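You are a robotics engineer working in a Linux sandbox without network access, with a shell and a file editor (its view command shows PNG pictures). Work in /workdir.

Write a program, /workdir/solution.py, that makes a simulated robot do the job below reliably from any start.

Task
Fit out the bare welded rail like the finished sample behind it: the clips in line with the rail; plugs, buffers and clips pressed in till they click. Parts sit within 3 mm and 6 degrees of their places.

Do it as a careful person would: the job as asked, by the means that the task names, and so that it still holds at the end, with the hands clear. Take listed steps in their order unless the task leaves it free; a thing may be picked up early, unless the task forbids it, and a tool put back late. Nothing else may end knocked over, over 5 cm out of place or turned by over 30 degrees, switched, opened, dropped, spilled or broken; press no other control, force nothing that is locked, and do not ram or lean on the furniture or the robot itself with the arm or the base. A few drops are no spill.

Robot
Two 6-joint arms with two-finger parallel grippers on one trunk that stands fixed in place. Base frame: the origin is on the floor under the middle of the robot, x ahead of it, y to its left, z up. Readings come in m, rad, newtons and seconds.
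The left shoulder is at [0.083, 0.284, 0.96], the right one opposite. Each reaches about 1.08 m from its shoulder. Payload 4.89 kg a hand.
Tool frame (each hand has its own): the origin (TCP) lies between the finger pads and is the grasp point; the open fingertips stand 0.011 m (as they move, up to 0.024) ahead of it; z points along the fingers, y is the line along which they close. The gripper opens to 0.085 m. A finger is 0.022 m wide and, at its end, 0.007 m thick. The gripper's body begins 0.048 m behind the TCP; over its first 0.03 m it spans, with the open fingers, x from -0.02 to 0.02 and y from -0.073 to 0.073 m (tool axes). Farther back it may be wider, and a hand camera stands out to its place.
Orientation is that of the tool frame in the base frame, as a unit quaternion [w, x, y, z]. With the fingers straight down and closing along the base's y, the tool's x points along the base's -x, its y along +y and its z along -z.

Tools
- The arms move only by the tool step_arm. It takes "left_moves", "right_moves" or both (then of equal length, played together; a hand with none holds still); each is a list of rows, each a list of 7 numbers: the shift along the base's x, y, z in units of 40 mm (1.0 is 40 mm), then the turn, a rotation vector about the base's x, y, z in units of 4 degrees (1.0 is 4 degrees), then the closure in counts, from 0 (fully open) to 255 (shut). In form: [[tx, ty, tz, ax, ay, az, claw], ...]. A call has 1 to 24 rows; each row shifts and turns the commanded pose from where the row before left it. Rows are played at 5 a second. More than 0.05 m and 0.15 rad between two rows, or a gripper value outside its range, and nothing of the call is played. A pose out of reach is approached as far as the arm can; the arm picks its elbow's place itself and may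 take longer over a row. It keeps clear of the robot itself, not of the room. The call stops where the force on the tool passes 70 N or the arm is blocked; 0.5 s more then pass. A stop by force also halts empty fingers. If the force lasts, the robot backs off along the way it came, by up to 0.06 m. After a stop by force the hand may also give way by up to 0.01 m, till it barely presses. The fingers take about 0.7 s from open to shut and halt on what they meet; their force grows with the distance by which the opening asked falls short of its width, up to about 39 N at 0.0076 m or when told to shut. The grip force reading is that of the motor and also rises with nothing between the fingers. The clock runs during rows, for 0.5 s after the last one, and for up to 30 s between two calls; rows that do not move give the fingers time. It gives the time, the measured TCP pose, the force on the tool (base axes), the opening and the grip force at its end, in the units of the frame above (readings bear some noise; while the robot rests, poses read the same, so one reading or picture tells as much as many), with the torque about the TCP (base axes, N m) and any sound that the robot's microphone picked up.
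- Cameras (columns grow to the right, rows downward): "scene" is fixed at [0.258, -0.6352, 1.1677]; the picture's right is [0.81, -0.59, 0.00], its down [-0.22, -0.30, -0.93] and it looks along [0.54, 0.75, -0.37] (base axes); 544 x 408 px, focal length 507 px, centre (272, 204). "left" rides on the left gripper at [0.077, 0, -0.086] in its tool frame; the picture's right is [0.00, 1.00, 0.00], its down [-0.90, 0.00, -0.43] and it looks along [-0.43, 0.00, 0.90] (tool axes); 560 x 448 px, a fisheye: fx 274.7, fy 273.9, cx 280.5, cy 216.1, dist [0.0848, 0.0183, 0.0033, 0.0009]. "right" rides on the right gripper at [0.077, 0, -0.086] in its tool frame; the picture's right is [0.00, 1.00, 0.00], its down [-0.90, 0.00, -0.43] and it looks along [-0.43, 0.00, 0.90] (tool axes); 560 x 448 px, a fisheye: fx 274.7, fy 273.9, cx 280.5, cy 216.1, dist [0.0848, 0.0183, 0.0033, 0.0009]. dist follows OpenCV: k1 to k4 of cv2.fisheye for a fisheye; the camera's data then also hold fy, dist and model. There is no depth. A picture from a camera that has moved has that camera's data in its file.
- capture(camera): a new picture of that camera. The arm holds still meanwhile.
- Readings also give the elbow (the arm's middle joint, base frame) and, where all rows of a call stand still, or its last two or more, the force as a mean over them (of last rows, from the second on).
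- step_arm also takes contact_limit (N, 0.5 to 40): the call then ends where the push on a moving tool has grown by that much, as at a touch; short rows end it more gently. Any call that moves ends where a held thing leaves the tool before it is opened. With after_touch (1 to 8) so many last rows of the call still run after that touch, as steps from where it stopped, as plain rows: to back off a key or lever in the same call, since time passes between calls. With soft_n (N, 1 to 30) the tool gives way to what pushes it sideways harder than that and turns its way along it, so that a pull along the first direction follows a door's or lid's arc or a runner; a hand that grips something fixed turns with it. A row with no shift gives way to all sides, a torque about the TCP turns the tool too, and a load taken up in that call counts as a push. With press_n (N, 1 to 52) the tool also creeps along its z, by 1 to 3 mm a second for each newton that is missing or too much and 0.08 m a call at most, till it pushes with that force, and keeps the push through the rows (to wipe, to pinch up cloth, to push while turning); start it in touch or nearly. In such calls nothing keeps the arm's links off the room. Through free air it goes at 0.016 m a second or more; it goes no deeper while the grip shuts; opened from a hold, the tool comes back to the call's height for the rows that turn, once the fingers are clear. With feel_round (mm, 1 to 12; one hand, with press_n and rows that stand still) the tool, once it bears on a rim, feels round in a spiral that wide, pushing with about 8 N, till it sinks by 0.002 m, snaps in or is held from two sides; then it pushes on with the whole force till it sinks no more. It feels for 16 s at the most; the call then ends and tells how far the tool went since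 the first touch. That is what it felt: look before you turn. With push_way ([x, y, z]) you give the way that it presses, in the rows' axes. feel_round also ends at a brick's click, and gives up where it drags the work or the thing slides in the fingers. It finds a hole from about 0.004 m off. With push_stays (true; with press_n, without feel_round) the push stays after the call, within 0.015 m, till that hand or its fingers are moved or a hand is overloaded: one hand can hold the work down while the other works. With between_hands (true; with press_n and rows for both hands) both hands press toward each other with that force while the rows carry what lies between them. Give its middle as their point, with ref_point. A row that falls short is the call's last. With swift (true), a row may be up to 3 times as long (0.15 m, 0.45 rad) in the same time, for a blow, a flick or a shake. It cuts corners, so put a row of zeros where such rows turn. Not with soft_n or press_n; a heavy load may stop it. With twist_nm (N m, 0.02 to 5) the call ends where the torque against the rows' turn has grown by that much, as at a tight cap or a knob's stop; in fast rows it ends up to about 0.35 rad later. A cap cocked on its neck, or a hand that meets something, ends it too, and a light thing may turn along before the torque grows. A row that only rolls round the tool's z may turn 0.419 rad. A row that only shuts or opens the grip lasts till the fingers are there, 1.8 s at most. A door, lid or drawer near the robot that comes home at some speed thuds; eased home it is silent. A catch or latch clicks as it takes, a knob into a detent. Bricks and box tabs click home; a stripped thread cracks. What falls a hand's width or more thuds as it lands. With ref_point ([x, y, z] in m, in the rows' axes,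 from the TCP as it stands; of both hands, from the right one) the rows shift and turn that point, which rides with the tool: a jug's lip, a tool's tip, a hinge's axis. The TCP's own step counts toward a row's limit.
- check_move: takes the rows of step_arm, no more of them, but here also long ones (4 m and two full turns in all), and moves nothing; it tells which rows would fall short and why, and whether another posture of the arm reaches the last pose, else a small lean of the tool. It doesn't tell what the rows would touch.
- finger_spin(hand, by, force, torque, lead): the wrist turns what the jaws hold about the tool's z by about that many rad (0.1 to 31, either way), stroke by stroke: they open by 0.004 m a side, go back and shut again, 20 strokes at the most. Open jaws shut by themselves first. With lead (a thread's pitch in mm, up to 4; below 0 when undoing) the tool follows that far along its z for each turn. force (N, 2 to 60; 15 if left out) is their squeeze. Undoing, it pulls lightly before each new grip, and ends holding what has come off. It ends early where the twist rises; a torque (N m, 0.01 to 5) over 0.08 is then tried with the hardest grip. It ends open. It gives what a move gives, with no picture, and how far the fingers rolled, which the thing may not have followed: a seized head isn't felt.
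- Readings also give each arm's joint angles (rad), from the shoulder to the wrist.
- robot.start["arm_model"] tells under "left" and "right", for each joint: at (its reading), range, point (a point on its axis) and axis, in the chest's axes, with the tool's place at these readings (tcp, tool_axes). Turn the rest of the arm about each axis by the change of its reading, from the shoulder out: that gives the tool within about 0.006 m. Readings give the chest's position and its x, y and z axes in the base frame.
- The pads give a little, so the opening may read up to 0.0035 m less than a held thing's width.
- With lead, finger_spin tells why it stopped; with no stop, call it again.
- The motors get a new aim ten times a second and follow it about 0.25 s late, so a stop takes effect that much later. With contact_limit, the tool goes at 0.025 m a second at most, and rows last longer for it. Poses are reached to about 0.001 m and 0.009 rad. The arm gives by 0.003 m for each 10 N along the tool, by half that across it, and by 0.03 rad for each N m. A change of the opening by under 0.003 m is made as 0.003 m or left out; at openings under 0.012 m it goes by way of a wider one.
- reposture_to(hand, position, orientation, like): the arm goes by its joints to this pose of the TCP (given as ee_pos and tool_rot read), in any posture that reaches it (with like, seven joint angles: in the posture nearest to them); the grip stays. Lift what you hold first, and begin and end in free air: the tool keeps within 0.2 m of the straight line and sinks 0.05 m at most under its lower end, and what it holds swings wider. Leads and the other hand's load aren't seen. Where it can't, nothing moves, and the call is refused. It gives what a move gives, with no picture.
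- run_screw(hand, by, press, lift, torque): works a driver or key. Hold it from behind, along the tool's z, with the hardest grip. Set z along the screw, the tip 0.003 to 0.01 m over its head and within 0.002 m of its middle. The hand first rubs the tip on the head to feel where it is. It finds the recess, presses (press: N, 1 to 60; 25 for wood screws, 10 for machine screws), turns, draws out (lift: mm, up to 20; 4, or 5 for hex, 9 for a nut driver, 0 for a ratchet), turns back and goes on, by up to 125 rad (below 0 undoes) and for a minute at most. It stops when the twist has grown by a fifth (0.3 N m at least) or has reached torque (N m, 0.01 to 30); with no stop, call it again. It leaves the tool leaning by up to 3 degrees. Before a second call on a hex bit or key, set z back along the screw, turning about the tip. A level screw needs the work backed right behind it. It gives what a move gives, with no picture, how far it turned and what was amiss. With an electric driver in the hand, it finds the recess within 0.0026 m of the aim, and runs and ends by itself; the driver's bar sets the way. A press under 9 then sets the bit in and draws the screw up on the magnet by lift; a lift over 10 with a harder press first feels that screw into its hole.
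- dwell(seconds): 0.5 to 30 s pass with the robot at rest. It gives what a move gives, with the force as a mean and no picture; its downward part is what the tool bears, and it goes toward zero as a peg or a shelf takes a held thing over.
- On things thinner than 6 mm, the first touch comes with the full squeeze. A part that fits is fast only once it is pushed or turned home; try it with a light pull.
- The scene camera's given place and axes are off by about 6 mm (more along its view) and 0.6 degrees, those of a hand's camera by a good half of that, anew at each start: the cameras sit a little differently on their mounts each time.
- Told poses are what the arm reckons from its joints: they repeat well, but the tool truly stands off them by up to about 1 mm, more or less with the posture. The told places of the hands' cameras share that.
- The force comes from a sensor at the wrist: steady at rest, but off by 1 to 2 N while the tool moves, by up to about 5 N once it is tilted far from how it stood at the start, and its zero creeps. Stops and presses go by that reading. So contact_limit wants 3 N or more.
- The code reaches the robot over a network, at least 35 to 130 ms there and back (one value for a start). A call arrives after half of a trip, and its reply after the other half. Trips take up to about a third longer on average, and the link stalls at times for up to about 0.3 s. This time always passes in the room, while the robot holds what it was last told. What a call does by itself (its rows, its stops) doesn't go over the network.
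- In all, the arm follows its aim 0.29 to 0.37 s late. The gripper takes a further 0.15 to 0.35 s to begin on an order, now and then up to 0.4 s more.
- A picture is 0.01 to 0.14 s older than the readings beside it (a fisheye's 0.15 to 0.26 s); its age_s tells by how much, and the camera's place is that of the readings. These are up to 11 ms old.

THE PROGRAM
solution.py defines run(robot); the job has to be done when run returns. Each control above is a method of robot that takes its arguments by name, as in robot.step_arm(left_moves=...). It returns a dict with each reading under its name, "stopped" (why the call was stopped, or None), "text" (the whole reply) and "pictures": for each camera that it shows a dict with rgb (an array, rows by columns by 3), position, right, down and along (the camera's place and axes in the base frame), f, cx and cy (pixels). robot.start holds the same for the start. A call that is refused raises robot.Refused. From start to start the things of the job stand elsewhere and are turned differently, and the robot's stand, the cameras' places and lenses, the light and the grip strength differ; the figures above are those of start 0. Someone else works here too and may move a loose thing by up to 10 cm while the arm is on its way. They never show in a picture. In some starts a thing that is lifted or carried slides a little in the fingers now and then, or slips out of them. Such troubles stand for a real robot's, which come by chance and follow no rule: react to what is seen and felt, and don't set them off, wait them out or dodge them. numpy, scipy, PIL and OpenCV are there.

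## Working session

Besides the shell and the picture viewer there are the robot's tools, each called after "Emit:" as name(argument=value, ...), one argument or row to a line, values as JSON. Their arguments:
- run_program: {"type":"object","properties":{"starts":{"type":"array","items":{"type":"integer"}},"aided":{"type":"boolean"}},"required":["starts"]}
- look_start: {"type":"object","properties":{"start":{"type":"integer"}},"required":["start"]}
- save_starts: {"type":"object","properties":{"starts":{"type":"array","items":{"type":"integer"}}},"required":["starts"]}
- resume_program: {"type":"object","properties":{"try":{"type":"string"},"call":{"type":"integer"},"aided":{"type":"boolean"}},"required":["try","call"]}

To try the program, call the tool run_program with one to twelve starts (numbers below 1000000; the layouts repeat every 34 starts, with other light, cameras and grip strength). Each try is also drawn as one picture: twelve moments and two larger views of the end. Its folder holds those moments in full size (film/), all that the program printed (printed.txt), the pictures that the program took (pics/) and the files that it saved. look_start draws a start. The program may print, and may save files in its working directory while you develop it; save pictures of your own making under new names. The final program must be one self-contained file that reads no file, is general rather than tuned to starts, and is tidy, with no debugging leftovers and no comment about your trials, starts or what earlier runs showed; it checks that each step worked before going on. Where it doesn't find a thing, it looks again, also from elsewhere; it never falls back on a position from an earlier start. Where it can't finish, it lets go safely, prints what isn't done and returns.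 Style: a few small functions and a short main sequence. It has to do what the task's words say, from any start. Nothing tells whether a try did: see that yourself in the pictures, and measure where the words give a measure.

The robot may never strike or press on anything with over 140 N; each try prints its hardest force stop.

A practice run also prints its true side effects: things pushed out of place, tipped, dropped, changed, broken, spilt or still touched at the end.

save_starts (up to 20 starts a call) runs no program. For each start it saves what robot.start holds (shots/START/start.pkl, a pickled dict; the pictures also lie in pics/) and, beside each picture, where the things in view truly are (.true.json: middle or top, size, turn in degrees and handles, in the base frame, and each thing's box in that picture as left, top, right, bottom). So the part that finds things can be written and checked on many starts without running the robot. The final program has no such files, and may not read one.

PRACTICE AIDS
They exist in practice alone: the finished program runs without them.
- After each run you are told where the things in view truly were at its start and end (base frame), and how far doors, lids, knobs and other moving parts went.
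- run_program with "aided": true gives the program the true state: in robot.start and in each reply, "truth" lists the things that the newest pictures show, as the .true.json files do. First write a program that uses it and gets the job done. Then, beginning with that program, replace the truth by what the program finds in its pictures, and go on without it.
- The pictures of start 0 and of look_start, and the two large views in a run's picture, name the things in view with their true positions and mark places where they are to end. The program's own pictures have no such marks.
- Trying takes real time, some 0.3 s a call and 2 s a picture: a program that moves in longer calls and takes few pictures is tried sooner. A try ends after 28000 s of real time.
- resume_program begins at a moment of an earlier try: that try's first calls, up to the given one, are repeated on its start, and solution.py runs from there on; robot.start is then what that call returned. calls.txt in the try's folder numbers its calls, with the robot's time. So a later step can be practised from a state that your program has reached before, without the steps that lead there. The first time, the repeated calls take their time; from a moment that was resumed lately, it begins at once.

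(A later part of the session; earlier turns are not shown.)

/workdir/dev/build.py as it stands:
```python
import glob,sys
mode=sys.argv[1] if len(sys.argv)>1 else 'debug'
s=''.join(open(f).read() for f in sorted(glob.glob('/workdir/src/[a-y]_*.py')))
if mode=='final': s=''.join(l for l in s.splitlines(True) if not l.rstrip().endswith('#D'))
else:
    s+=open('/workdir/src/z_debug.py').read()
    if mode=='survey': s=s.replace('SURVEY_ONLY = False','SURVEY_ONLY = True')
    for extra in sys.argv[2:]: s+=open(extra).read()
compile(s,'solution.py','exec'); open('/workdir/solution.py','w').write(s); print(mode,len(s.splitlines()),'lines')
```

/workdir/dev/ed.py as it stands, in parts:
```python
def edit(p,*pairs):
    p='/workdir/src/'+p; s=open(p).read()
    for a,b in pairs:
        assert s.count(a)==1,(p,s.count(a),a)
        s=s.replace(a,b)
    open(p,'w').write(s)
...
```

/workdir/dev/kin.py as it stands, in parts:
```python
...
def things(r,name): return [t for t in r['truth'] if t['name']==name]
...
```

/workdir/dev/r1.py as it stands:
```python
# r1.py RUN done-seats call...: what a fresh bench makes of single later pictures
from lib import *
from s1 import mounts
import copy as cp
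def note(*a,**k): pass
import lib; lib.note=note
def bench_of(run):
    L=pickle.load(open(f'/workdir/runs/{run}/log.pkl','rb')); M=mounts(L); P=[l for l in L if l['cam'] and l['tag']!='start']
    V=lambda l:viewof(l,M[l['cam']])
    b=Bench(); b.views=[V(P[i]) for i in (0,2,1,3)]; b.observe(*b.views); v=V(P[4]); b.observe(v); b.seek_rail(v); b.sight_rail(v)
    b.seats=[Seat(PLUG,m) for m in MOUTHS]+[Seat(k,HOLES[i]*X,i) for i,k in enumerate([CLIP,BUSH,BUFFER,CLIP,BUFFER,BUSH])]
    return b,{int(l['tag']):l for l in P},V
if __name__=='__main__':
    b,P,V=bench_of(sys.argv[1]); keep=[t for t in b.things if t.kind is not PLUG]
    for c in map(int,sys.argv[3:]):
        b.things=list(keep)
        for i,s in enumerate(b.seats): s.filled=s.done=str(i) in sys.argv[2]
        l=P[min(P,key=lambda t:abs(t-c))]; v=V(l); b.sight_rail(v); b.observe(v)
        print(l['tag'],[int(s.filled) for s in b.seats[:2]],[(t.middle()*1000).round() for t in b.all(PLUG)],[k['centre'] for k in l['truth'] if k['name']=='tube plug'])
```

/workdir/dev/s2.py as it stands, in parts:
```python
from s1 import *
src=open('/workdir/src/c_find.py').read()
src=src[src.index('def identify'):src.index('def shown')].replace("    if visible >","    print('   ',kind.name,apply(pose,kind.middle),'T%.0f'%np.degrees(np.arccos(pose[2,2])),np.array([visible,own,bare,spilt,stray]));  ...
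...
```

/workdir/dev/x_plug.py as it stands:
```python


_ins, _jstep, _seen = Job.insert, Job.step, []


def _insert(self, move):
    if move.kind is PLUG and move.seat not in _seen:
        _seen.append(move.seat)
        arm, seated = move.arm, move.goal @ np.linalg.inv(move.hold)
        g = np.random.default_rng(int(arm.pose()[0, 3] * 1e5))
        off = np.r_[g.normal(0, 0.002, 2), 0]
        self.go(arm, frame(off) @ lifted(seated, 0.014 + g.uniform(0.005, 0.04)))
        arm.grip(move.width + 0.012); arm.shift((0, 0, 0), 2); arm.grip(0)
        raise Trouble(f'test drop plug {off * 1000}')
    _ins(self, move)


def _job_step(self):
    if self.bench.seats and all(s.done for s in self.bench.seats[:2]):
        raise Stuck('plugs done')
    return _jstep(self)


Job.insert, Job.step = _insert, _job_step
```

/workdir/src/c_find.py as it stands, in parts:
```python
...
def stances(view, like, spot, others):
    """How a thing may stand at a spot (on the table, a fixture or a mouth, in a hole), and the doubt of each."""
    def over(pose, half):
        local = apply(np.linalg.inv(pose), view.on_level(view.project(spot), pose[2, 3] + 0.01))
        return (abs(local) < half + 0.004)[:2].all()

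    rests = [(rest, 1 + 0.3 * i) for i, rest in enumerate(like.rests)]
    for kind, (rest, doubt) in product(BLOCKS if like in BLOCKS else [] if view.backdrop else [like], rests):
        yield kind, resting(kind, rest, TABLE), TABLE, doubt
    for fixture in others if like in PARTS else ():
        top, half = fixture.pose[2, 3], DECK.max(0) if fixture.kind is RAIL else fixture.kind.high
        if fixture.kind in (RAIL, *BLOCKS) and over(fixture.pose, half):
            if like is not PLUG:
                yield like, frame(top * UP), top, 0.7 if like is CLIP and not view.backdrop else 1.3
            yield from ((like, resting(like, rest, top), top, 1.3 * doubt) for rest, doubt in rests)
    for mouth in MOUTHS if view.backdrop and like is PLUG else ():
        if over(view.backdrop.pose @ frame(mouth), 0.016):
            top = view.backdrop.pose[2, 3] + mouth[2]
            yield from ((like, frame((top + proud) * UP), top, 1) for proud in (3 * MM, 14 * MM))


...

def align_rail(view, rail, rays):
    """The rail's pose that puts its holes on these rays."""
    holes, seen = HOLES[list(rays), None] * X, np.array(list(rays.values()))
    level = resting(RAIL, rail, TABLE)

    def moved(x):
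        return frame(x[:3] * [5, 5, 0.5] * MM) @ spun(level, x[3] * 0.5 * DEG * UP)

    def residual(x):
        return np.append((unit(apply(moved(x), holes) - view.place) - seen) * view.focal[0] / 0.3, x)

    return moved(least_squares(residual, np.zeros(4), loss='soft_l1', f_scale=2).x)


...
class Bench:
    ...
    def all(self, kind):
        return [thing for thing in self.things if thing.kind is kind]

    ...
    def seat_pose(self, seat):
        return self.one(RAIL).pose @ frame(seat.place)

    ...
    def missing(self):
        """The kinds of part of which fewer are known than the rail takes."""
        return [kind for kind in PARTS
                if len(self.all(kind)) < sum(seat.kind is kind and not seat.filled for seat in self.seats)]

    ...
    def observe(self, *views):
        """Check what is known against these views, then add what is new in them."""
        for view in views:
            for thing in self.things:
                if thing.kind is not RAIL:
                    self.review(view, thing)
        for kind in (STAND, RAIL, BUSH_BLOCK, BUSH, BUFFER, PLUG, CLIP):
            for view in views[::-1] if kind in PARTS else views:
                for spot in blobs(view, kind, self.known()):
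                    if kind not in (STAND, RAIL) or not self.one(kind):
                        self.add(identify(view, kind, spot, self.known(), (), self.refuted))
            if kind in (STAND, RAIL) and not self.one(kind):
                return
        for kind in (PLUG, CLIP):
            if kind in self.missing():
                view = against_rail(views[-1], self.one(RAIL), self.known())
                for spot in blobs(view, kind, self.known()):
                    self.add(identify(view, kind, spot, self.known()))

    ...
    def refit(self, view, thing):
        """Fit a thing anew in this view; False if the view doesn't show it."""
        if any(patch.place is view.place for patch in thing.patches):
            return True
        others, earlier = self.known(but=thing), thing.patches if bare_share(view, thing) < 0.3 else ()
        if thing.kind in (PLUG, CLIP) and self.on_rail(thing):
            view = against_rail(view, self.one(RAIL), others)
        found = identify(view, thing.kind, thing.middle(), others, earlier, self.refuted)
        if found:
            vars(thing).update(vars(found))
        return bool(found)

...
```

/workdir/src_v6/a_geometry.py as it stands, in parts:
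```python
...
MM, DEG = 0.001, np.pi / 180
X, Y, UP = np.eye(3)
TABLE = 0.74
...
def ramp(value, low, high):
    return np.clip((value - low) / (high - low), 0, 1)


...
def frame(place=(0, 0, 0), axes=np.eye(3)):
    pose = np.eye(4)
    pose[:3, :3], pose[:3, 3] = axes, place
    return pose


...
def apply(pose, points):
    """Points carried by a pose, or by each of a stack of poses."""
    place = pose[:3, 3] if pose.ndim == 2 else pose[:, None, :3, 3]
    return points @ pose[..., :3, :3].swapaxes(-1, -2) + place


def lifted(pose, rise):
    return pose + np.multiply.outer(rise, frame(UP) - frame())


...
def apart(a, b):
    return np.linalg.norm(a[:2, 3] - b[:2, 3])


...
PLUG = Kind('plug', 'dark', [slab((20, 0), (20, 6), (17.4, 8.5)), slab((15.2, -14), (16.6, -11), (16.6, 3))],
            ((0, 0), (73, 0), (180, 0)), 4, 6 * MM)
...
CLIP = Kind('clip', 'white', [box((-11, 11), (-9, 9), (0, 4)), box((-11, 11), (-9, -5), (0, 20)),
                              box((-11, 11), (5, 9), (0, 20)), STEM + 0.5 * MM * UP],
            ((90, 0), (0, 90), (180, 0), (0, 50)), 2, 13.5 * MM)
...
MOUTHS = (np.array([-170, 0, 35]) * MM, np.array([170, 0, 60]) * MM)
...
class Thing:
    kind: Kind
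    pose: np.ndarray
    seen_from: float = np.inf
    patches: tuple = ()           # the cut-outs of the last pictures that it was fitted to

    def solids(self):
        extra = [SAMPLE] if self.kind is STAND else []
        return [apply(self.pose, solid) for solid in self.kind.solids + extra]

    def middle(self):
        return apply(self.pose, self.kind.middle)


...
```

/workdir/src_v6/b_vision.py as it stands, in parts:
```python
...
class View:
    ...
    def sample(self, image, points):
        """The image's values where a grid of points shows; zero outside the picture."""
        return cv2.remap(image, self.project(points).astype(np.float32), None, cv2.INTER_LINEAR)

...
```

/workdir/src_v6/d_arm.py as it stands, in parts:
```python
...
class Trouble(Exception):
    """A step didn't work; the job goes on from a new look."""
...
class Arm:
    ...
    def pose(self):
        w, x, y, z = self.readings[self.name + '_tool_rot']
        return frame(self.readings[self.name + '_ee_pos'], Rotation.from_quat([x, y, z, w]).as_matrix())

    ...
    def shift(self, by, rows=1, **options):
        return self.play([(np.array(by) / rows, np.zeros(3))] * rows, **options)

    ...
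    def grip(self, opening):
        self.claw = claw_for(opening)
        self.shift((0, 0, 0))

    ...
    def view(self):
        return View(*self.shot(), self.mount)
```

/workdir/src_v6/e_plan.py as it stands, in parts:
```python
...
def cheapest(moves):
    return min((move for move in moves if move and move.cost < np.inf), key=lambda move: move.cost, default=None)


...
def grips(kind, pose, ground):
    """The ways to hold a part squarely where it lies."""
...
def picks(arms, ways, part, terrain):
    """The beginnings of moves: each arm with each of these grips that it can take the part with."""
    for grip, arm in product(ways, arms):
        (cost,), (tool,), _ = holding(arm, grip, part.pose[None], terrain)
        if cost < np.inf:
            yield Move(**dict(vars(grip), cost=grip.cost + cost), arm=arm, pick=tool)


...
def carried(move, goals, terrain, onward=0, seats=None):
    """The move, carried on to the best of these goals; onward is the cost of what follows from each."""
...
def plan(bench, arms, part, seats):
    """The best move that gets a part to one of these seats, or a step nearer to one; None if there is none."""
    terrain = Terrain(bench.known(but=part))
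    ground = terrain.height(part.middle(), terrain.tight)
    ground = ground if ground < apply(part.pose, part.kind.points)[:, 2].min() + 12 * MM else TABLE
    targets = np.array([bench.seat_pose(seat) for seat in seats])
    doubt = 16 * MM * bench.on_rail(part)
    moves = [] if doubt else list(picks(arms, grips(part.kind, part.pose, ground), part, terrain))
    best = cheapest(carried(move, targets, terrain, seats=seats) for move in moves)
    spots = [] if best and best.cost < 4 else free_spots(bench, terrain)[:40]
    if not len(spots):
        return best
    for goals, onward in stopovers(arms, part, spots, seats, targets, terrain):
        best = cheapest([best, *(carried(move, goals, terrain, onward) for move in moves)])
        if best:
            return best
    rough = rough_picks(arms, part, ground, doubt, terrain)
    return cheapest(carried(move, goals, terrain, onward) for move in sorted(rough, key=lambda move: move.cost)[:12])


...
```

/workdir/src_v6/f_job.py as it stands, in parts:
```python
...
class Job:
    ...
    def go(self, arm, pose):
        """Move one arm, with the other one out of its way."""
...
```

```bash
cd /workdir/dev; python3 - <<'EOF'
from ed import *
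edit('a_geometry.py',
("""    patches: tuple = ()           # the cut-outs of the last pictures that it was fitted to
""","""    patches: tuple = ()           # the cut-outs of the last pictures that it was fitted to
    perch: 'Seat' = None          # the mouth on which a plug lies loose, squarely or cocked
"""))
edit('c_find.py',
("""    for mouth in MOUTHS if view.backdrop and like is PLUG else ():
        if over(view.backdrop.pose @ frame(mouth), 0.016):
            top = view.backdrop.pose[2, 3] + mouth[2]
            yield from ((like, frame((top + proud) * UP), top, 1) for proud in (3 * MM, 14 * MM))
""",""),
('"""How a thing may stand at a spot (on the table, a fixture or a mouth, in a hole), and the doubt of each."""',
 '"""How a thing may stand at a spot (on the table, on a fixture or in a hole), and the doubt of each."""'),
('''def align_rail(''','''def covered(view, mouth):
    """Whether a near view shows a plug on this mouth: it makes a wider dark patch than the open bore does."""
    grid = apply(mouth, np.dstack([*np.mgrid[-30:31, -30:31] * MM, np.zeros((61, 61))]))
    dark = view.sample(ramp(-view.tones[..., 2], 0.3, 0.45) * view.clear, grid)
    near = apart(view.pose, mouth) < min(0.3, 2 * (view.place[2] - mouth[2, 3]))
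    return near and cv2.blur(dark, (39, 39))[20:-20, 20:-20].max() > 0.96


def align_rail('''),
("""        for kind in (PLUG, CLIP):
            if kind in self.missing():
""","""        for seat in self.seats if PLUG in self.missing() else ():
            free = seat.kind is PLUG and not seat.filled and all(thing.perch is not seat for thing in self.things)
            if free and covered(views[-1], self.seat_pose(seat)):
                self.things.append(Thing(PLUG, self.seat_pose(seat), perch=seat))
        for kind in (PLUG, CLIP):
            if kind in self.missing():
"""),
("""        if any(patch.place is view.place for patch in thing.patches):
            return True
""","""        if thing.perch:
            thing.pose = self.seat_pose(thing.perch)
        if thing.perch or any(patch.place is view.place for patch in thing.patches):
            return True
"""))
edit('e_plan.py',
("[:, 2].min() + 12 * MM else TABLE","[:, 2].min() + 15 * MM else TABLE"),
("""    moves = [] if doubt else list(picks(arms, grips(part.kind, part.pose, ground), part, terrain))
    best = cheapest(carried(move, targets, terrain, seats=seats) for move in moves)
""","""    ways = grips(part.kind, part.pose, ground) if part.perch or not doubt else ()
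    moves = list(picks(arms, [replace(grip, width=grip.width + doubt) for grip in ways], part, terrain))
    best = None if doubt else cheapest(carried(move, targets, terrain, seats=seats) for move in moves)
"""))
EOF
sed -i 's/print(l\[.tag.\],\[int/b.all(PLUG) and print("   ",[(m.arm.name,round(m.cost,1),np.degrees(bearing(m.pick[:3,1])).round(),np.degrees(np.arcsin(-m.pick[2,0])).round(),m.width,m.least,m.goal[:3,3]) for t in b.all(PLUG) if t.perch for m in [plan(b,[Arm(None,h,l["read"]) for h in("left","right")],t,[t.perch])] if m]); print(l["tag"],[int/' r1.py
export OMP_NUM_THREADS=1 OPENBLAS_NUM_THREADS=1
(python3 r1.py 024_start99 1 161 164 167 171 177 179 182 186 192; python3 r1.py 025_start72 x 30 34 36 ) > /tmp/o1 & (python3 r1.py 025_start82 x 31 35 38 42 ; python3 r1.py 025_start68 1 119 122 124; python3 r1.py 024_start85 1 76 78) > /tmp/o2; wait; cut -c1-130 /tmp/o1 /tmp/o2
```

```text
    [('left', np.float64(4.1), np.float64(88.0), np.float64(45.0), np.float64(0.056), np.float64(0.037), array([0.88, 0.28, 0.75])
161 [0, 1] [array([993.,  -0., 812.])] [[0.993, -0.002, 0.814], [0.653, 0.013, 0.838]]
    [('left', np.float64(4.1), np.float64(88.0), np.float64(45.0), np.float64(0.056), np.float64(0.037), array([0.88, 0.28, 0.75])
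164 [0, 1] [array([992.,  -2., 812.])] [[0.993, -0.002, 0.814], [0.653, 0.013, 0.838]]
    [('right', np.float64(4.3), np.float64(87.0), np.float64(45.0), np.float64(0.056), np.float64(0.037), array([ 0.88, -0.28,  0.
167 [0, 1] [array([992.,  -2., 812.])] [[0.993, -0.002, 0.814], [0.653, 0.013, 0.838]]
    [('left', np.float64(4.1), np.float64(87.0), np.float64(45.0), np.float64(0.056), np.float64(0.037), array([0.88, 0.28, 0.75])
171 [0, 1] [array([992.,  -2., 812.])] [[0.993, -0.002, 0.814], [0.653, 0.013, 0.838]]
    [('right', np.float64(4.3), np.float64(87.0), np.float64(45.0), np.float64(0.056), np.float64(0.037), array([ 0.88, -0.28,  0.
177 [0, 1] [array([993.,  -2., 812.])] [[0.993, -0.002, 0.814], [0.653, 0.013, 0.838]]
    [('right', np.float64(4.3), np.float64(87.0), np.float64(45.0), np.float64(0.056), np.float64(0.037), array([ 0.88, -0.28,  0.
179 [0, 1] [array([992.,  -2., 812.])] [[0.993, -0.002, 0.814], [0.653, 0.013, 0.838]]
    [('left', np.float64(4.1), np.float64(88.0), np.float64(45.0), np.float64(0.056), np.float64(0.037), array([0.88, 0.28, 0.75])
182 [0, 1] [array([994.,  -0., 812.])] [[0.993, -0.002, 0.814], [0.653, 0.013, 0.838]]
    [('left', np.float64(3.9), np.float64(88.0), np.float64(45.0), np.float64(0.056), np.float64(0.037), array([0.88, 0.24, 0.75])
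186 [0, 1] [array([994.,  -0., 812.])] [[0.993, -0.002, 0.814], [0.653, 0.013, 0.838]]
    [('left', np.float64(4.1), np.float64(88.0), np.float64(45.0), np.float64(0.056), np.float64(0.037), array([0.88, 0.28, 0.75])
192 [0, 1] [array([994.,  -1., 812.])] [[0.993, -0.002, 0.814], [0.653, 0.013, 0.838]]
    [('right', np.float64(1.3), np.float64(89.0), np.float64(-0.0), np.float64(0.056), np.float64(0.037), array([ 0.68, -0.4 ,  0.
30 [0, 0] [array([ 746., -175.,  751.]), array([ 847., -171.,  837.])] [[0.746, -0.176, 0.751], [0.846, -0.172, 0.845]]
35 [0, 0] [] [[0.746, -0.176, 0.751], [0.846, -0.172, 0.845]]
35 [0, 0] [] [[0.746, -0.176, 0.751], [0.846, -0.172, 0.845]]
    [('right', np.float64(1.9), np.float64(85.0), np.float64(24.0), np.float64(0.056), np.float64(0.037), array([ 0.68, -0.4 ,  0.
31 [0, 0] [array([ 927., -179.,  837.])] [[0.926, -0.181, 0.849], [0.77, -0.416, 0.751]]
36 [0, 0] [] [[0.926, -0.181, 0.849], [0.77, -0.416, 0.751]]
    [('right', np.float64(2.0), np.float64(86.0), np.float64(24.0), np.float64(0.056), np.float64(0.037), array([0.68, 0.28, 0.75]
39 [0, 0] [array([ 772., -414.,  751.]), array([ 929., -179.,  838.])] [[0.926, -0.181, 0.849], [0.77, -0.416, 0.751]]
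    [('right', np.float64(1.4), np.float64(85.0), np.float64(24.0), np.float64(0.056), np.float64(0.037), array([ 0.88, -0.36,  0.
42 [0, 0] [array([ 925., -181.,  838.])] [[0.926, -0.181, 0.849], [0.77, -0.416, 0.751]]
    [('right', np.float64(2.4), np.float64(101.0), np.float64(37.0), np.float64(0.056), np.float64(0.037), array([ 0.88, -0.4 ,  0
119 [0, 1] [array([960., -73., 812.])] [[0.961, -0.073, 0.826], [0.898, 0.263, 0.838]]
121 [0, 1] [] [[0.961, -0.073, 0.826], [0.898, 0.263, 0.838]]
    [('right', np.float64(1.9), np.float64(101.0), np.float64(37.0), np.float64(0.056), np.float64(0.037), array([ 0.88, -0.28,  0
124 [0, 1] [array([962., -73., 810.])] [[0.961, -0.073, 0.826], [0.898, 0.263, 0.838]]
    []
76 [0, 1] [array([1202.,  234.,  751.])] []
78 [0, 1] [] []
```

```bash
cd /workdir; python3 - <<'EOF'
p='dev/x_plug.py'; s=open(p).read()
s=s.replace("if self.bench.seats and all(s.done for s in self.bench.seats[:2]):","if self.bench.seats and (all(s.done for s in self.bench.seats[:2]) or any(s.done for s in self.bench.seats[2:]) or self.troubles > 7):")
open(p,'w').write(s)
EOF
python3 dev/build.py debug dev/x_plug.py
```

```text
debug 1557 lines
```

Emit:
run_program(
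  starts=[99,68,72,82,90,74],
  aided=true,
)

```text
start 99: the program ran to its end; ended at 271 s after 138 calls; force stops 0; side effects: none; picture: runs/026_start99/film.png
truly, at the start (base frame, m): welded rail middle [0.824, 0.006, 0.79], turned 177.0 degrees; collar bush middle [0.658, -0.212, 0.763], turned 143.0 degrees; collar bush middle [0.881, -0.175, 0.763], turned 138.0 degrees; tube plug middle [0.865, -0.088, 0.751], turned -171.0 degrees; rubber buffer middle [0.607, 0.257, 0.751], turned -50.0 degrees; cable clip middle [0.827, 0.168, 0.749], turned -21.0 degrees; tube plug middle [0.693, -0.311, 0.751], turned -5.0 degrees; rubber buffer middle [0.901, 0.139, 0.751], turned 21.0 degrees; cable clip middle [0.811, 0.102, 0.749], turned 115.0 degrees; bush block middle [0.7, -0.1, 0.761], turned -90.0 degrees; clip block middle [0.7, 0.2, 0.749], turned -90.0 degrees
truly, at the end (base frame, m): welded rail middle [0.822, 0.005, 0.79], turned 177.0 degrees; collar bush middle [0.658, -0.212, 0.763], turned 143.0 degrees; collar bush middle [0.881, -0.175, 0.763], turned 138.0 degrees; tube plug middle [0.992, -0.003, 0.813], turned 87.0 degrees; rubber buffer middle [0.607, 0.257, 0.751], turned -50.0 degrees; cable clip middle [0.827, 0.168, 0.749], turned -21.0 degrees; tube plug middle [0.652, 0.013, 0.838], turned -3.0 degrees; rubber buffer middle [0.901, 0.139, 0.751], turned 21.0 degrees; cable clip middle [0.811, 0.102, 0.749], turned 115.0 degrees
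[27] Trouble: test drop plug [ 1.7 -2.9  0. ]
[85] Trouble: test drop plug [-1.8  2.7  0. ]
[136] Giving up: plugs done
[138] Not done: clip, bush, buffer, clip, buffer, bush
[138] END t=271 cpu=40

start 68: the program ran to its end; ended at 622 s after 371 calls; force stops 0; side effects: none; picture: runs/026_start68/film.png
truly, at the start (base frame, m): welded rail middle [0.93, 0.092, 0.79], turned 101.0 degrees; collar bush middle [0.882, -0.151, 0.763], turned -55.0 degrees; collar bush middle [0.723, 0.162, 0.763], turned -54.0 degrees; tube plug middle [0.721, -0.323, 0.751], turned -160.0 degrees; rubber buffer middle [0.772, 0.039, 0.751], turned -125.0 degrees; cable clip middle [0.786, 0.285, 0.763], turned -66.0 degrees; tube plug middle [0.757, -0.192, 0.751], turned 114.0 degrees; rubber buffer middle [0.753, 0.116, 0.751], turned 93.0 degrees; cable clip middle [0.806, 0.239, 0.763], turned -66.0 degrees; clip block middle [0.776, 0.308, 0.749], turned -66.0 degrees; bush block middle [0.75, -0.05, 0.761], turned -90.0 degrees
truly, at the end (base frame, m): welded rail middle [0.927, 0.091, 0.79], turned 102.0 degrees; collar bush middle [0.882, -0.151, 0.763], turned -55.0 degrees; collar bush middle [0.723, 0.162, 0.763], turned -54.0 degrees; tube plug middle [0.962, -0.075, 0.813], turned 101.0 degrees; rubber buffer middle [0.772, 0.039, 0.751], turned -125.0 degrees; cable clip middle [0.786, 0.285, 0.763], turned -66.0 degrees; tube plug middle [0.893, 0.258, 0.838], turned 102.0 degrees; rubber buffer middle [0.753, 0.116, 0.751], turned 93.0 degrees; cable clip middle [0.806, 0.239, 0.763], turned -66.0 degrees
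[24] Trouble: the left arm did not arrive: stopped in row 4 (left hand): th
[212] Trouble: the plug does not go into its hole
[271] Trouble: test drop plug [ 0.7 -5.   0. ]
[314] Trouble: the plug is no longer where it was
[369] Giving up: plugs done
[371] Not done: clip, bush, buffer, clip, buffer, bush
[371] END t=622 cpu=73

start 72: the program ran to its end; ended at 277 s after 142 calls; force stops 0; side effects: none; picture: runs/026_start72/film.png
truly, at the start (base frame, m): welded rail middle [0.855, 0.011, 0.79], turned -91.0 degrees; collar bush middle [0.706, 0.231, 0.763], turned -42.0 degrees; collar bush middle [0.705, 0.178, 0.763], turned -145.0 degrees; tube plug middle [0.746, -0.176, 0.751], turned 23.0 degrees; rubber buffer middle [0.708, 0.41, 0.751], turned 38.0 degrees; cable clip middle [0.817, 0.303, 0.763], turned -75.0 degrees; tube plug middle [0.643, -0.168, 0.751], turned 172.0 degrees; rubber buffer middle [0.626, -0.073, 0.751], turned 74.0 degrees; cable clip middle [0.767, 0.196, 0.749], turned 63.0 degrees; bush block middle [0.7, -0.05, 0.761], turned -90.0 degrees; clip block middle [0.811, 0.327, 0.749], turned -75.0 degrees
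truly, at the end (base frame, m): welded rail middle [0.855, 0.007, 0.79], turned -91.0 degrees; collar bush middle [0.706, 0.231, 0.763], turned -42.0 degrees; collar bush middle [0.705, 0.178, 0.763], turned -145.0 degrees; tube plug middle [0.858, 0.177, 0.813], turned 89.0 degrees; rubber buffer middle [0.708, 0.41, 0.751], turned 38.0 degrees; cable clip middle [0.817, 0.303, 0.763], turned -75.0 degrees; tube plug middle [0.851, -0.163, 0.838], turned 179.0 degrees; rubber buffer middle [0.626, -0.073, 0.751], turned 74.0 degrees; cable clip middle [0.767, 0.196, 0.749], turned 63.0 degrees
[29] Trouble: test drop plug [ 4.5 -0.1  0. ]
[94] Trouble: test drop plug [3.1 0.3 0. ]
[141] Giving up: plugs done
[142] Not done: clip, bush, buffer, clip, buffer, bush
[142] END t=277 cpu=56

start 82: the program ran to its end; ended at 379 s after 185 calls; force stops 0; side effects: none; picture: runs/026_start82/film.png
truly, at the start (base frame, m): welded rail middle [0.939, -0.022, 0.79], turned -95.0 degrees; collar bush middle [0.857, -0.007, 0.763], turned 129.0 degrees; collar bush middle [0.824, -0.293, 0.763], turned -135.0 degrees; tube plug middle [0.839, -0.182, 0.751], turned -134.0 degrees; rubber buffer middle [0.786, 0.283, 0.751], turned 11.0 degrees; cable clip middle [0.755, 0.1, 0.763], turned -91.0 degrees; tube plug middle [0.77, -0.416, 0.751], turned 65.0 degrees; rubber buffer middle [0.788, 0.033, 0.754], turned 18.0 degrees; cable clip middle [0.859, -0.112, 0.749], turned 59.0 degrees; clip block middle [0.755, 0.125, 0.749], turned -91.0 degrees; bush block middle [0.75, -0.15, 0.761], turned -90.0 degrees
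truly, at the end (base frame, m): welded rail middle [0.938, -0.022, 0.79], turned -95.0 degrees; collar bush middle [0.857, -0.007, 0.763], turned 129.0 degrees; collar bush middle [0.824, -0.293, 0.763], turned -135.0 degrees; tube plug middle [0.922, -0.191, 0.838], turned 175.0 degrees; rubber buffer middle [0.786, 0.283, 0.751], turned 11.0 degrees; cable clip middle [0.755, 0.1, 0.763], turned -91.0 degrees; tube plug middle [0.954, 0.147, 0.813], turned 175.0 degrees; rubber buffer middle [0.788, 0.033, 0.754], turned 18.0 degrees; cable clip middle [0.859, -0.112, 0.749], turned 59.0 degrees
[24] Trouble: test drop plug [-2.3 -3.8  0. ]
[83] Trouble: the plug has slipped out of the fingers
[120] Trouble: test drop plug [-2.9  0.3  0. ]
[184] Giving up: plugs done
[185] Not done: clip, bush, buffer, clip, buffer, bush
[185] END t=379 cpu=68

start 90: the program ran to its end; ended at 279 s after 143 calls; force stops 0; side effects: none; picture: runs/026_start90/film.png
truly, at the start (base frame, m): welded rail middle [0.855, 0.061, 0.79], turned 96.0 degrees; collar bush middle [1.024, 0.006, 0.763], turned -62.0 degrees; collar bush middle [0.676, -0.064, 0.763], turned 31.0 degrees; tube plug middle [0.713, -0.179, 0.751], turned 161.0 degrees; rubber buffer middle [0.749, 0.415, 0.751], turned 67.0 degrees; cable clip middle [0.75, 0.225, 0.763], turned -90.0 degrees; tube plug middle [0.755, -0.336, 0.751], turned 177.0 degrees; rubber buffer middle [0.914, 0.361, 0.751], turned 175.0 degrees; cable clip middle [0.75, 0.175, 0.763], turned -90.0 degrees; clip block middle [0.75, 0.25, 0.749], turned -90.0 degrees; bush block middle [0.75, -0.05, 0.761], turned -90.0 degrees
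truly, at the end (base frame, m): welded rail middle [0.853, 0.062, 0.79], turned 96.0 degrees; collar bush middle [1.024, 0.006, 0.763], turned -62.0 degrees; collar bush middle [0.676, -0.064, 0.763], turned 31.0 degrees; tube plug middle [0.834, 0.231, 0.838], turned -174.0 degrees; rubber buffer middle [0.749, 0.415, 0.751], turned 67.0 degrees; cable clip middle [0.75, 0.225, 0.763], turned -90.0 degrees; tube plug middle [0.871, -0.107, 0.813], turned -174.0 degrees; rubber buffer middle [0.914, 0.361, 0.751], turned 175.0 degrees; cable clip middle [0.75, 0.175, 0.763], turned -90.0 degrees
[29] Trouble: test drop plug [-4.  -1.3  0. ]
[92] Trouble: test drop plug [4.2 0.7 0. ]
[142] Giving up: plugs done
[143] Not done: clip, bush, buffer, clip, buffer, bush
[143] END t=279 cpu=47

start 74: the program ran to its end; ended at 261 s after 141 calls; force stops 0; side effects: none; picture: runs/026_start74/film.png
truly, at the start (base frame, m): welded rail middle [0.901, -0.019, 0.79], turned 86.0 degrees; collar bush middle [0.62, -0.138, 0.763], turned -117.0 degrees; collar bush middle [0.662, -0.25, 0.763], turned 30.0 degrees; tube plug middle [0.902, -0.278, 0.751], turned 154.0 degrees; rubber buffer middle [0.638, 0.268, 0.751], turned -34.0 degrees; cable clip middle [0.742, 0.166, 0.763], turned -101.0 degrees; tube plug middle [0.76, -0.331, 0.751], turned 0.0 degrees; rubber buffer middle [0.818, 0.016, 0.751], turned -46.0 degrees; cable clip middle [0.692, -0.031, 0.749], turned 56.0 degrees; bush block middle [0.7, -0.15, 0.761], turned -90.0 degrees; clip block middle [0.747, 0.19, 0.749], turned -101.0 degrees
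truly, at the end (base frame, m): welded rail middle [0.9, -0.019, 0.79], turned 85.0 degrees; collar bush middle [0.62, -0.138, 0.763], turned -117.0 degrees; collar bush middle [0.662, -0.25, 0.763], turned 30.0 degrees; tube plug middle [0.914, 0.15, 0.838], turned 85.0 degrees; rubber buffer middle [0.638, 0.268, 0.751], turned -34.0 degrees; cable clip middle [0.742, 0.166, 0.763], turned -101.0 degrees; tube plug middle [0.886, -0.188, 0.813], turned -5.0 degrees; rubber buffer middle [0.818, 0.016, 0.751], turned -46.0 degrees; cable clip middle [0.692, -0.031, 0.749], turned 56.0 degrees
[27] Trouble: test drop plug [-1.1  0.4  0. ]
[88] Trouble: test drop plug [ 1.3 -0.1  0. ]
[140] Giving up: plugs done
[141] Not done: clip, bush, buffer, clip, buffer, bush
[141] END t=261 cpu=45
```

```bash
cd /workdir; cp final_v5.py solution.py; grep -v -E "lifted|surveyed" runs/026_start68/trace.txt | cut -c1-125 | awk '/peck/{n++; if(n>2 && n<27) next} {print}' | sed -n 2,32p; echo; grep -E "hover|gripped|Trouble|pressed" runs/026_start82/trace.txt | cut -c1-110 | sed -n 3,14p
```

```text
[17 47s] hover plug [ 756.7 -192.9  751.2] tilt 0 x 23 err [-0.3 -0.9  0.2] y114 t0
[17 47s] move left cost 0.3 pick az -67 lean 24 -> [170.   0.  60.] [897.3 257.5] az -79 lean 24 short 0.0
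[21 54s] gripped w 40.0 off [-0.2 -0.1  0.3] f [-0.2 -0.2 -0.2]
[24 63s] STOP/HEARD stopped in row 4 (left hand): the held thing left the tool; the commanded pose is now the measured one No
Trouble: the left arm did not arrive: stopped in row 4 (left hand): the held thing left the tool; the commanded pose is now t
[30 74s] sighted [0, 1, 2, 3, 4, 5] [929.8  91.5 779.4] 101.1 err [-0.2 -0.5 -0.6] y101 t0
[32 83s] hover plug [897.2 258.3 836.7] tilt 0 x 101 err [-0.8 -0.7 -8.3] y101 t15
[32 83s] move left cost 1.3 pick az -79 lean 12 -> None [680.  40.] az -60 lean 12 short 0.0
[38 96s] gripped w 40.8 off [-0.4  0.8  0.9] f [0.4 0.6 2.7]
[46 109s] hover plug [677.4  37.3 751.2] tilt 0 x 28 err [ 0.4 -0.7  0.2] y118 t0
[46 109s] move left cost 0.2 pick az -62 lean 12 -> [170.   0.  60.] [897.2 258.3] az -79 lean 12 short 0.0
[52 119s] gripped w 40.0 off [ 0.7 -0.1 -0.2] f [-0.4  0.2  0.4]
[55 124s] sighted [0, 1, 3] [929.2  94.1 780.6] 100.4 err [1.2 3.1 0.6] y101 t0
[55 124s] held err [-0.2 -0.7 -0.3] y101 t0
[59 130s] peck [0. 0.] depth 0.3 off [0.3 0.2] f [-0.1  0.2  1.7] tq [-3.  6. -1.]
[65 137s] peck [-1.4  0. ] depth 0.4 off [-0.2  0.1] f [0.1 0.2 0.4] tq [-7.  8. -3.]
[211 305s] peck [-2.8  2.4] depth 0.9 off [-0.1  0.2] f [0.5 0.7 1.2] tq [-10.   9.  -2.]
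Trouble: the plug does not go into its hole
[229 340s] sighted [0, 1, 2, 3, 4, 5] [927.3  91.6 778.6] 101.5 err [-0.7 -0.4 -1.4] y101 t0
[232 354s] hover plug [677.3  37.5 751.2] tilt 0 x 29 err [ 0.3 -0.5  0.2] y119 t0
[232 354s] move left cost 0.1 pick az 29 lean 12 -> [170.   0.  60.] [893.3 258.2] az 12 lean 12 short 0.0
[235 360s] gripped w 40.0 off [ 0.  -0.   0.2] f [-0.4  0.6 -0.5]
[238 365s] sighted [0, 1, 2, 3, 4, 5] [928.3  91.4 779.8] 101.6 err [ 0.3 -0.6 -0.2] y101 t0
[238 365s] held err [-0.6 -0.7 -0.9] y102 t0
[245 375s] peck [0. 0.] depth 11.6 off [-0.2  0. ] f [ 0.2 -1.2  0.1] tq [10.  4.  5.]
[252 382s] pressed [-1.6  0.2 43.5] click True
[260 397s] hover plug [ 720.  -324.8  751.2] tilt 0 x 110 err [-1.  -1.8  0.2] y-160 t0
[260 397s] move right cost 0.4 pick az 20 lean 37 -> [-170.    0.   35.] [962.6 -75.2] az 12 lean 37 short 0.0
[266 408s] gripped w 40.0 off [-0.6  0.3 -0.5] f [-0.3  0.6  0.4]
Trouble: test drop plug [ 0.7 -5.   0. ]
[279 439s] sighted [1, 2, 3, 4, 5] [927.5  91.3 779.8] 101.8 

Trouble: test drop plug [-2.3 -3.8  0. ]
[32 79s] hover plug [ 925.2 -189.6  839.1] tilt 0 x -95 err [ 0.2  2.4 -6.9] y175 t23
[38 90s] gripped w 40.8 off [0.6 0.6 0.2] f [-0.1 -0.2  0.1]
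[46 102s] hover plug [ 881.  -367.1  751.2] tilt 0 x 0 err [-0.  -0.1  0.2] y-180 t0
[52 112s] gripped w 40.0 off [-0.6 -0.1  0.6] f [0.9 0.3 2.2]
[69 134s] pressed [-0.8 -0.9 40.2] click True
[76 144s] hover plug [ 769.3 -416.1  751.2] tilt 0 x -25 err [-0.7 -0.1  0.2] y65 t0
[82 154s] gripped w 40.0 off [ 0.4 -0.1  0.2] f [-0.3 -0.3 -0.4]
Trouble: the plug has slipped out of the fingers
[93 180s] hover plug [ 775.1 -400.2  751.2] tilt 0 x 55 err [-0.9 -0.2  0.2] y55 t0
[99 191s] gripped w 40.0 off [ 0.5 -0.6 -0.6] f [-0.1  0.2 -0.4]
[109 212s] hover plug [ 681.2 -241.4  751.2] tilt 0 x 60 err [ 0.2 -0.4  0.2] y60 t0
```

```bash
cd /workdir; cp -r src src_v7; cat > dev/x_hole.py <<'EOF'


_ins, _seen = Job.insert, []


def _insert(self, move):
    g = np.random.default_rng(int(move.arm.pose()[0, 3] * 1e5))
    if move.kind is not PLUG and move.seat not in _seen:
        _seen.append(move.seat)
        if g.random() < 0.6:
            arm, seated = move.arm, move.goal @ np.linalg.inv(move.hold)
            off = np.r_[g.normal(0, 0.002, 2), 0]
            h = g.uniform(0.005, 0.045)
            self.go(arm, frame(off) @ lifted(seated, h - move.kind.low[2]))
            arm.grip(move.width + 0.012); arm.shift((0, 0, 0), 2)
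            raise Trouble(f'test drop {move.kind.name} {h * 1000:.0f}')
    _ins(self, move)


Job.insert = _insert
EOF
python3 dev/build.py debug dev/x_hole.py
```

```text
debug 1553 lines
```

Emit:
run_program(
  starts=[69,71,73,77,80,88],
  aided=true,
)

```text
start 69: the program ran to its end; ended at 1359 s after 449 calls; force stops 0; side effects: tr clip0 on the floor; picture: runs/027_start69/film.png
truly, at the start (base frame, m): welded rail middle [0.897, -0.008, 0.79], turned 89.0 degrees; collar bush middle [0.817, 0.03, 0.763], turned -179.0 degrees; collar bush middle [0.694, -0.042, 0.763], turned 163.0 degrees; tube plug middle [0.627, 0.06, 0.751], turned 58.0 degrees; rubber buffer middle [0.827, 0.11, 0.751], turned 43.0 degrees; cable clip middle [0.7, 0.125, 0.763], turned -90.0 degrees; tube plug middle [0.768, -0.139, 0.751], turned 173.0 degrees; rubber buffer middle [0.767, 0.254, 0.751], turned -19.0 degrees; cable clip middle [0.7, 0.075, 0.763], turned -90.0 degrees; bush block middle [0.7, -0.15, 0.761], turned -90.0 degrees; clip block middle [0.7, 0.15, 0.749], turned -90.0 degrees
truly, at the end (base frame, m): welded rail middle [0.895, -0.008, 0.79], turned 90.0 degrees; collar bush middle [0.894, -0.073, 0.767], turned -137.0 degrees; collar bush middle [0.896, 0.102, 0.767], turned 136.0 degrees; tube plug middle [0.897, 0.162, 0.838], turned 89.0 degrees; rubber buffer middle [0.895, -0.03, 0.784], turned -134.0 degrees; tube plug middle [0.894, -0.178, 0.813], turned 179.0 degrees; rubber buffer middle [0.896, 0.058, 0.784], turned -180.0 degrees; cable clip middle [0.895, 0.014, 0.785], turned -91.0 degrees
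[101] Trouble: the right arm did not arrive: stopped in row 4 (right hand): 
[217] Trouble: test drop bush 43
[250] Trouble: the bush has slipped out of the fingers
[291] Trouble: the right arm did not arrive: stopped in row 24 (right hand):
[447] Giving up: the search found nothing more
[449] Not done: clip
[449] END t=1359 cpu=433

start 71: the program ran to its end; ended at 1472 s after 450 calls; force stops 0; side effects: none; picture: runs/027_start71/film.png
truly, at the start (base frame, m): welded rail middle [0.985, -0.022, 0.79], turned -97.0 degrees; collar bush middle [0.738, -0.024, 0.763], turned -43.0 degrees; collar bush middle [0.863, -0.033, 0.763], turned 21.0 degrees; tube plug middle [0.864, -0.217, 0.751], turned 63.0 degrees; rubber buffer middle [0.863, 0.257, 0.751], turned 137.0 degrees; cable clip middle [0.761, 0.147, 0.763], turned -81.0 degrees; tube plug middle [0.735, -0.352, 0.751], turned -174.0 degrees; rubber buffer middle [0.886, 0.079, 0.751], turned 130.0 degrees; cable clip middle [0.806, 0.009, 0.749], turned -67.0 degrees; clip block middle [0.757, 0.172, 0.749], turned -81.0 degrees; bush block middle [0.8, -0.15, 0.761], turned -90.0 degrees
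truly, at the end (base frame, m): welded rail middle [0.985, -0.022, 0.79], turned -97.0 degrees; collar bush middle [1.046, -0.171, 0.751], turned 159.0 degrees; collar bush middle [0.993, 0.043, 0.767], turned -2.0 degrees; tube plug middle [0.964, -0.191, 0.838], turned 83.0 degrees; rubber buffer middle [0.977, -0.088, 0.784], turned 175.0 degrees; cable clip middle [0.998, 0.087, 0.785], turned 83.0 degrees; tube plug middle [1.005, 0.147, 0.813], turned -97.0 degrees; rubber buffer middle [0.987, 0.0, 0.784], turned -40.0 degrees; cable clip middle [0.982, -0.044, 0.785], turned 83.0 degrees
[88] Trouble: the right arm did not arrive: stopped in row 6 (right hand): 
[162] Trouble: test drop clip 19
[192] Trouble: the clip is no longer where it was
[229] Trouble: test drop buffer 9
[359] Trouble: test drop bush 43
[448] Giving up: the search found nothing more
[450] Not done: bush
[450] END t=1472 cpu=523

start 73: the program ran to its end; ended at 729 s after 325 calls; force stops 0; side effects: none; picture: runs/027_start73/film.png
truly, at the start (base frame, m): welded rail middle [0.887, 0.055, 0.79], turned -90.0 degrees; collar bush middle [0.657, 0.079, 0.763], turned 123.0 degrees; collar bush middle [0.754, 0.008, 0.763], turned -89.0 degrees; tube plug middle [0.639, -0.242, 0.751], turned 14.0 degrees; rubber buffer middle [0.807, 0.036, 0.751], turned -128.0 degrees; cable clip middle [0.713, 0.249, 0.763], turned -108.0 degrees; tube plug middle [0.774, -0.146, 0.751], turned -69.0 degrees; rubber buffer middle [0.625, -0.079, 0.751], turned 46.0 degrees; cable clip middle [0.722, 0.126, 0.749], turned -59.0 degrees; clip block middle [0.72, 0.273, 0.749], turned -108.0 degrees; bush block middle [0.7, -0.05, 0.761], turned -90.0 degrees
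truly, at the end (base frame, m): welded rail middle [0.888, 0.055, 0.79], turned -90.0 degrees; collar bush middle [0.888, 0.121, 0.767], turned 84.0 degrees; collar bush middle [0.889, -0.055, 0.767], turned -77.0 degrees; tube plug middle [0.889, -0.115, 0.838], turned 0.0 degrees; rubber buffer middle [0.888, -0.011, 0.784], turned -131.0 degrees; cable clip middle [0.888, 0.033, 0.785], turned -90.0 degrees; tube plug middle [0.887, 0.225, 0.813], turned 0.0 degrees; rubber buffer middle [0.888, 0.077, 0.784], turned -147.0 degrees; cable clip middle [0.887, 0.165, 0.785], turned 90.0 degrees; clip block middle [0.72, 0.273, 0.749], turned -108.0 degrees
[24] Trouble: missed the plug
[166] Trouble: test drop buffer 21
[300] Trouble: test drop bush 28
[325] The rail is fitted out like the sample.
[325] END t=729 cpu=196

start 77: the program ran to its end; ended at 1080 s after 445 calls; force stops 0; side effects: none; picture: runs/027_start77/film.png
truly, at the start (base frame, m): welded rail middle [0.954, -0.036, 0.79], turned 89.0 degrees; collar bush middle [0.807, 0.043, 0.763], turned 1.0 degrees; collar bush middle [0.8, -0.203, 0.763], turned 160.0 degrees; tube plug middle [0.955, -0.334, 0.751], turned 37.0 degrees; rubber buffer middle [0.827, 0.116, 0.751], turned -32.0 degrees; cable clip middle [0.717, 0.178, 0.763], turned -67.0 degrees; tube plug middle [0.71, -0.245, 0.751], turned 38.0 degrees; rubber buffer middle [0.779, -0.009, 0.751], turned -51.0 degrees; cable clip middle [0.855, -0.019, 0.749], turned -107.0 degrees; clip block middle [0.708, 0.201, 0.749], turned -67.0 degrees; bush block middle [0.75, -0.1, 0.761], turned -90.0 degrees
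truly, at the end (base frame, m): welded rail middle [0.954, -0.038, 0.79], turned 89.0 degrees; collar bush middle [0.953, -0.104, 0.767], turned 25.0 degrees; collar bush middle [0.957, 0.072, 0.767], turned 159.0 degrees; tube plug middle [0.957, 0.132, 0.838], turned 89.0 degrees; rubber buffer middle [0.954, -0.06, 0.784], turned 157.0 degrees; cable clip middle [0.955, -0.016, 0.785], turned -91.0 degrees; tube plug middle [0.951, -0.208, 0.813], turned 89.0 degrees; rubber buffer middle [0.955, 0.028, 0.784], turned 138.0 degrees; cable clip middle [0.952, -0.148, 0.785], turned 90.0 degrees
[103] Trouble: test drop clip 26
[157] Trouble: missed the clip
[336] Trouble: test drop buffer 21
[445] The rail is fitted out like the sample.
[445] END t=1080 cpu=262

start 80: the program ran to its end; ended at 1387 s after 518 calls; force stops 0; side effects: none; picture: runs/027_start80/film.png
truly, at the start (base frame, m): welded rail middle [0.896, 0.035, 0.79], turned -77.0 degrees; collar bush middle [0.753, -0.216, 0.763], turned -16.0 degrees; collar bush middle [0.76, 0.04, 0.763], turned -93.0 degrees; tube plug middle [0.687, -0.305, 0.751], turned -92.0 degrees; rubber buffer middle [0.649, 0.245, 0.751], turned -65.0 degrees; cable clip middle [0.7, 0.225, 0.763], turned -90.0 degrees; tube plug middle [0.758, -0.148, 0.751], turned 88.0 degrees; rubber buffer middle [0.763, 0.337, 0.751], turned 98.0 degrees; cable clip middle [0.701, 0.047, 0.749], turned -37.0 degrees; clip block middle [0.7, 0.25, 0.749], turned -90.0 degrees; bush block middle [0.7, -0.05, 0.761], turned -90.0 degrees
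truly, at the end (base frame, m): welded rail middle [0.896, 0.036, 0.79], turned -78.0 degrees; collar bush middle [0.883, 0.1, 0.767], turned 87.0 degrees; collar bush middle [0.918, -0.072, 0.767], turned 173.0 degrees; tube plug middle [0.931, -0.131, 0.838], turned -78.0 degrees; rubber buffer middle [0.91, -0.029, 0.784], turned 157.0 degrees; cable clip middle [0.901, 0.014, 0.785], turned -78.0 degrees; tube plug middle [0.861, 0.202, 0.813], turned 102.0 degrees; rubber buffer middle [0.892, 0.057, 0.784], turned -163.0 degrees; cable clip middle [0.874, 0.143, 0.785], turned 102.0 degrees; clip block middle [0.7, 0.25, 0.749], turned -90.0 degrees
[158] Trouble: test drop buffer 33
[256] Trouble: test drop buffer 45
[330] Trouble: the buffer has not gone home
[399] Trouble: test drop bush 45
[490] Trouble: test drop bush 6
[518] The rail is fitted out like the sample.
[518] END t=1387 cpu=460

start 88: the program ran to its end; ended at 2034 s after 774 calls; force stops 0; side effects: none; picture: runs/027_start88/film.png
truly, at the start (base frame, m): welded rail middle [0.856, -0.047, 0.79], turned 90.0 degrees; collar bush middle [0.695, 0.08, 0.763], turned 33.0 degrees; collar bush middle [0.639, -0.238, 0.763], turned 99.0 degrees; tube plug middle [0.628, -0.369, 0.751], turned -90.0 degrees; rubber buffer middle [0.631, 0.214, 0.751], turned 32.0 degrees; cable clip middle [0.734, 0.195, 0.763], turned -106.0 degrees; tube plug middle [0.691, -0.051, 0.751], turned 157.0 degrees; rubber buffer middle [0.767, -0.024, 0.751], turned 159.0 degrees; cable clip middle [0.663, 0.025, 0.749], turned 29.0 degrees; clip block middle [0.741, 0.219, 0.749], turned -106.0 degrees; bush block middle [0.7, -0.15, 0.761], turned -90.0 degrees
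truly, at the end (base frame, m): welded rail middle [0.854, -0.056, 0.79], turned 90.0 degrees; collar bush middle [0.695, 0.08, 0.763], turned 33.0 degrees; collar bush middle [0.639, -0.238, 0.763], turned 99.0 degrees; tube plug middle [0.853, -0.226, 0.813], turned -90.0 degrees; rubber buffer middle [0.631, 0.214, 0.751], turned 32.0 degrees; cable clip middle [0.854, -0.034, 0.785], turned -76.0 degrees; tube plug middle [0.854, 0.114, 0.838], turned 179.0 degrees; rubber buffer middle [0.767, -0.024, 0.751], turned 159.0 degrees; cable clip middle [0.873, -0.161, 0.789], turned 105.0 degrees
[22] Trouble: missed the plug
[92] Trouble: test drop clip 7
[293] Trouble: the clip does not go into its hole
[322] Trouble: missed the clip
[520] Trouble: the clip does not go into its hole
[567] Trouble: test drop clip 10
[587] Trouble: missed the clip
[593] Trouble: the rail is not where it was seen
[620] Trouble: the clip is no longer where it was
[630] Trouble: the clip is no longer where it was
[647] Trouble: the clip is no longer where it was
[658] Trouble: the clip is no longer where it was
[667] Trouble: the clip is no longer where it was
[679] Trouble: the clip is no longer where it was
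[691] Trouble: the clip is no longer where it was
[701] Trouble: the clip is no longer where it was
[714] Trouble: the clip is no longer where it was
[728] Trouble: the clip is no longer where it was
[743] Trouble: the clip is no longer where it was
[757] Trouble: the clip is no longer where it was
[768] Trouble: the clip is no longer where it was
[772] Giving up: too much has gone wrong
[774] Not done: clip, bush, buffer, clip, buffer, bush
[774] END t=2034 cpu=682
```

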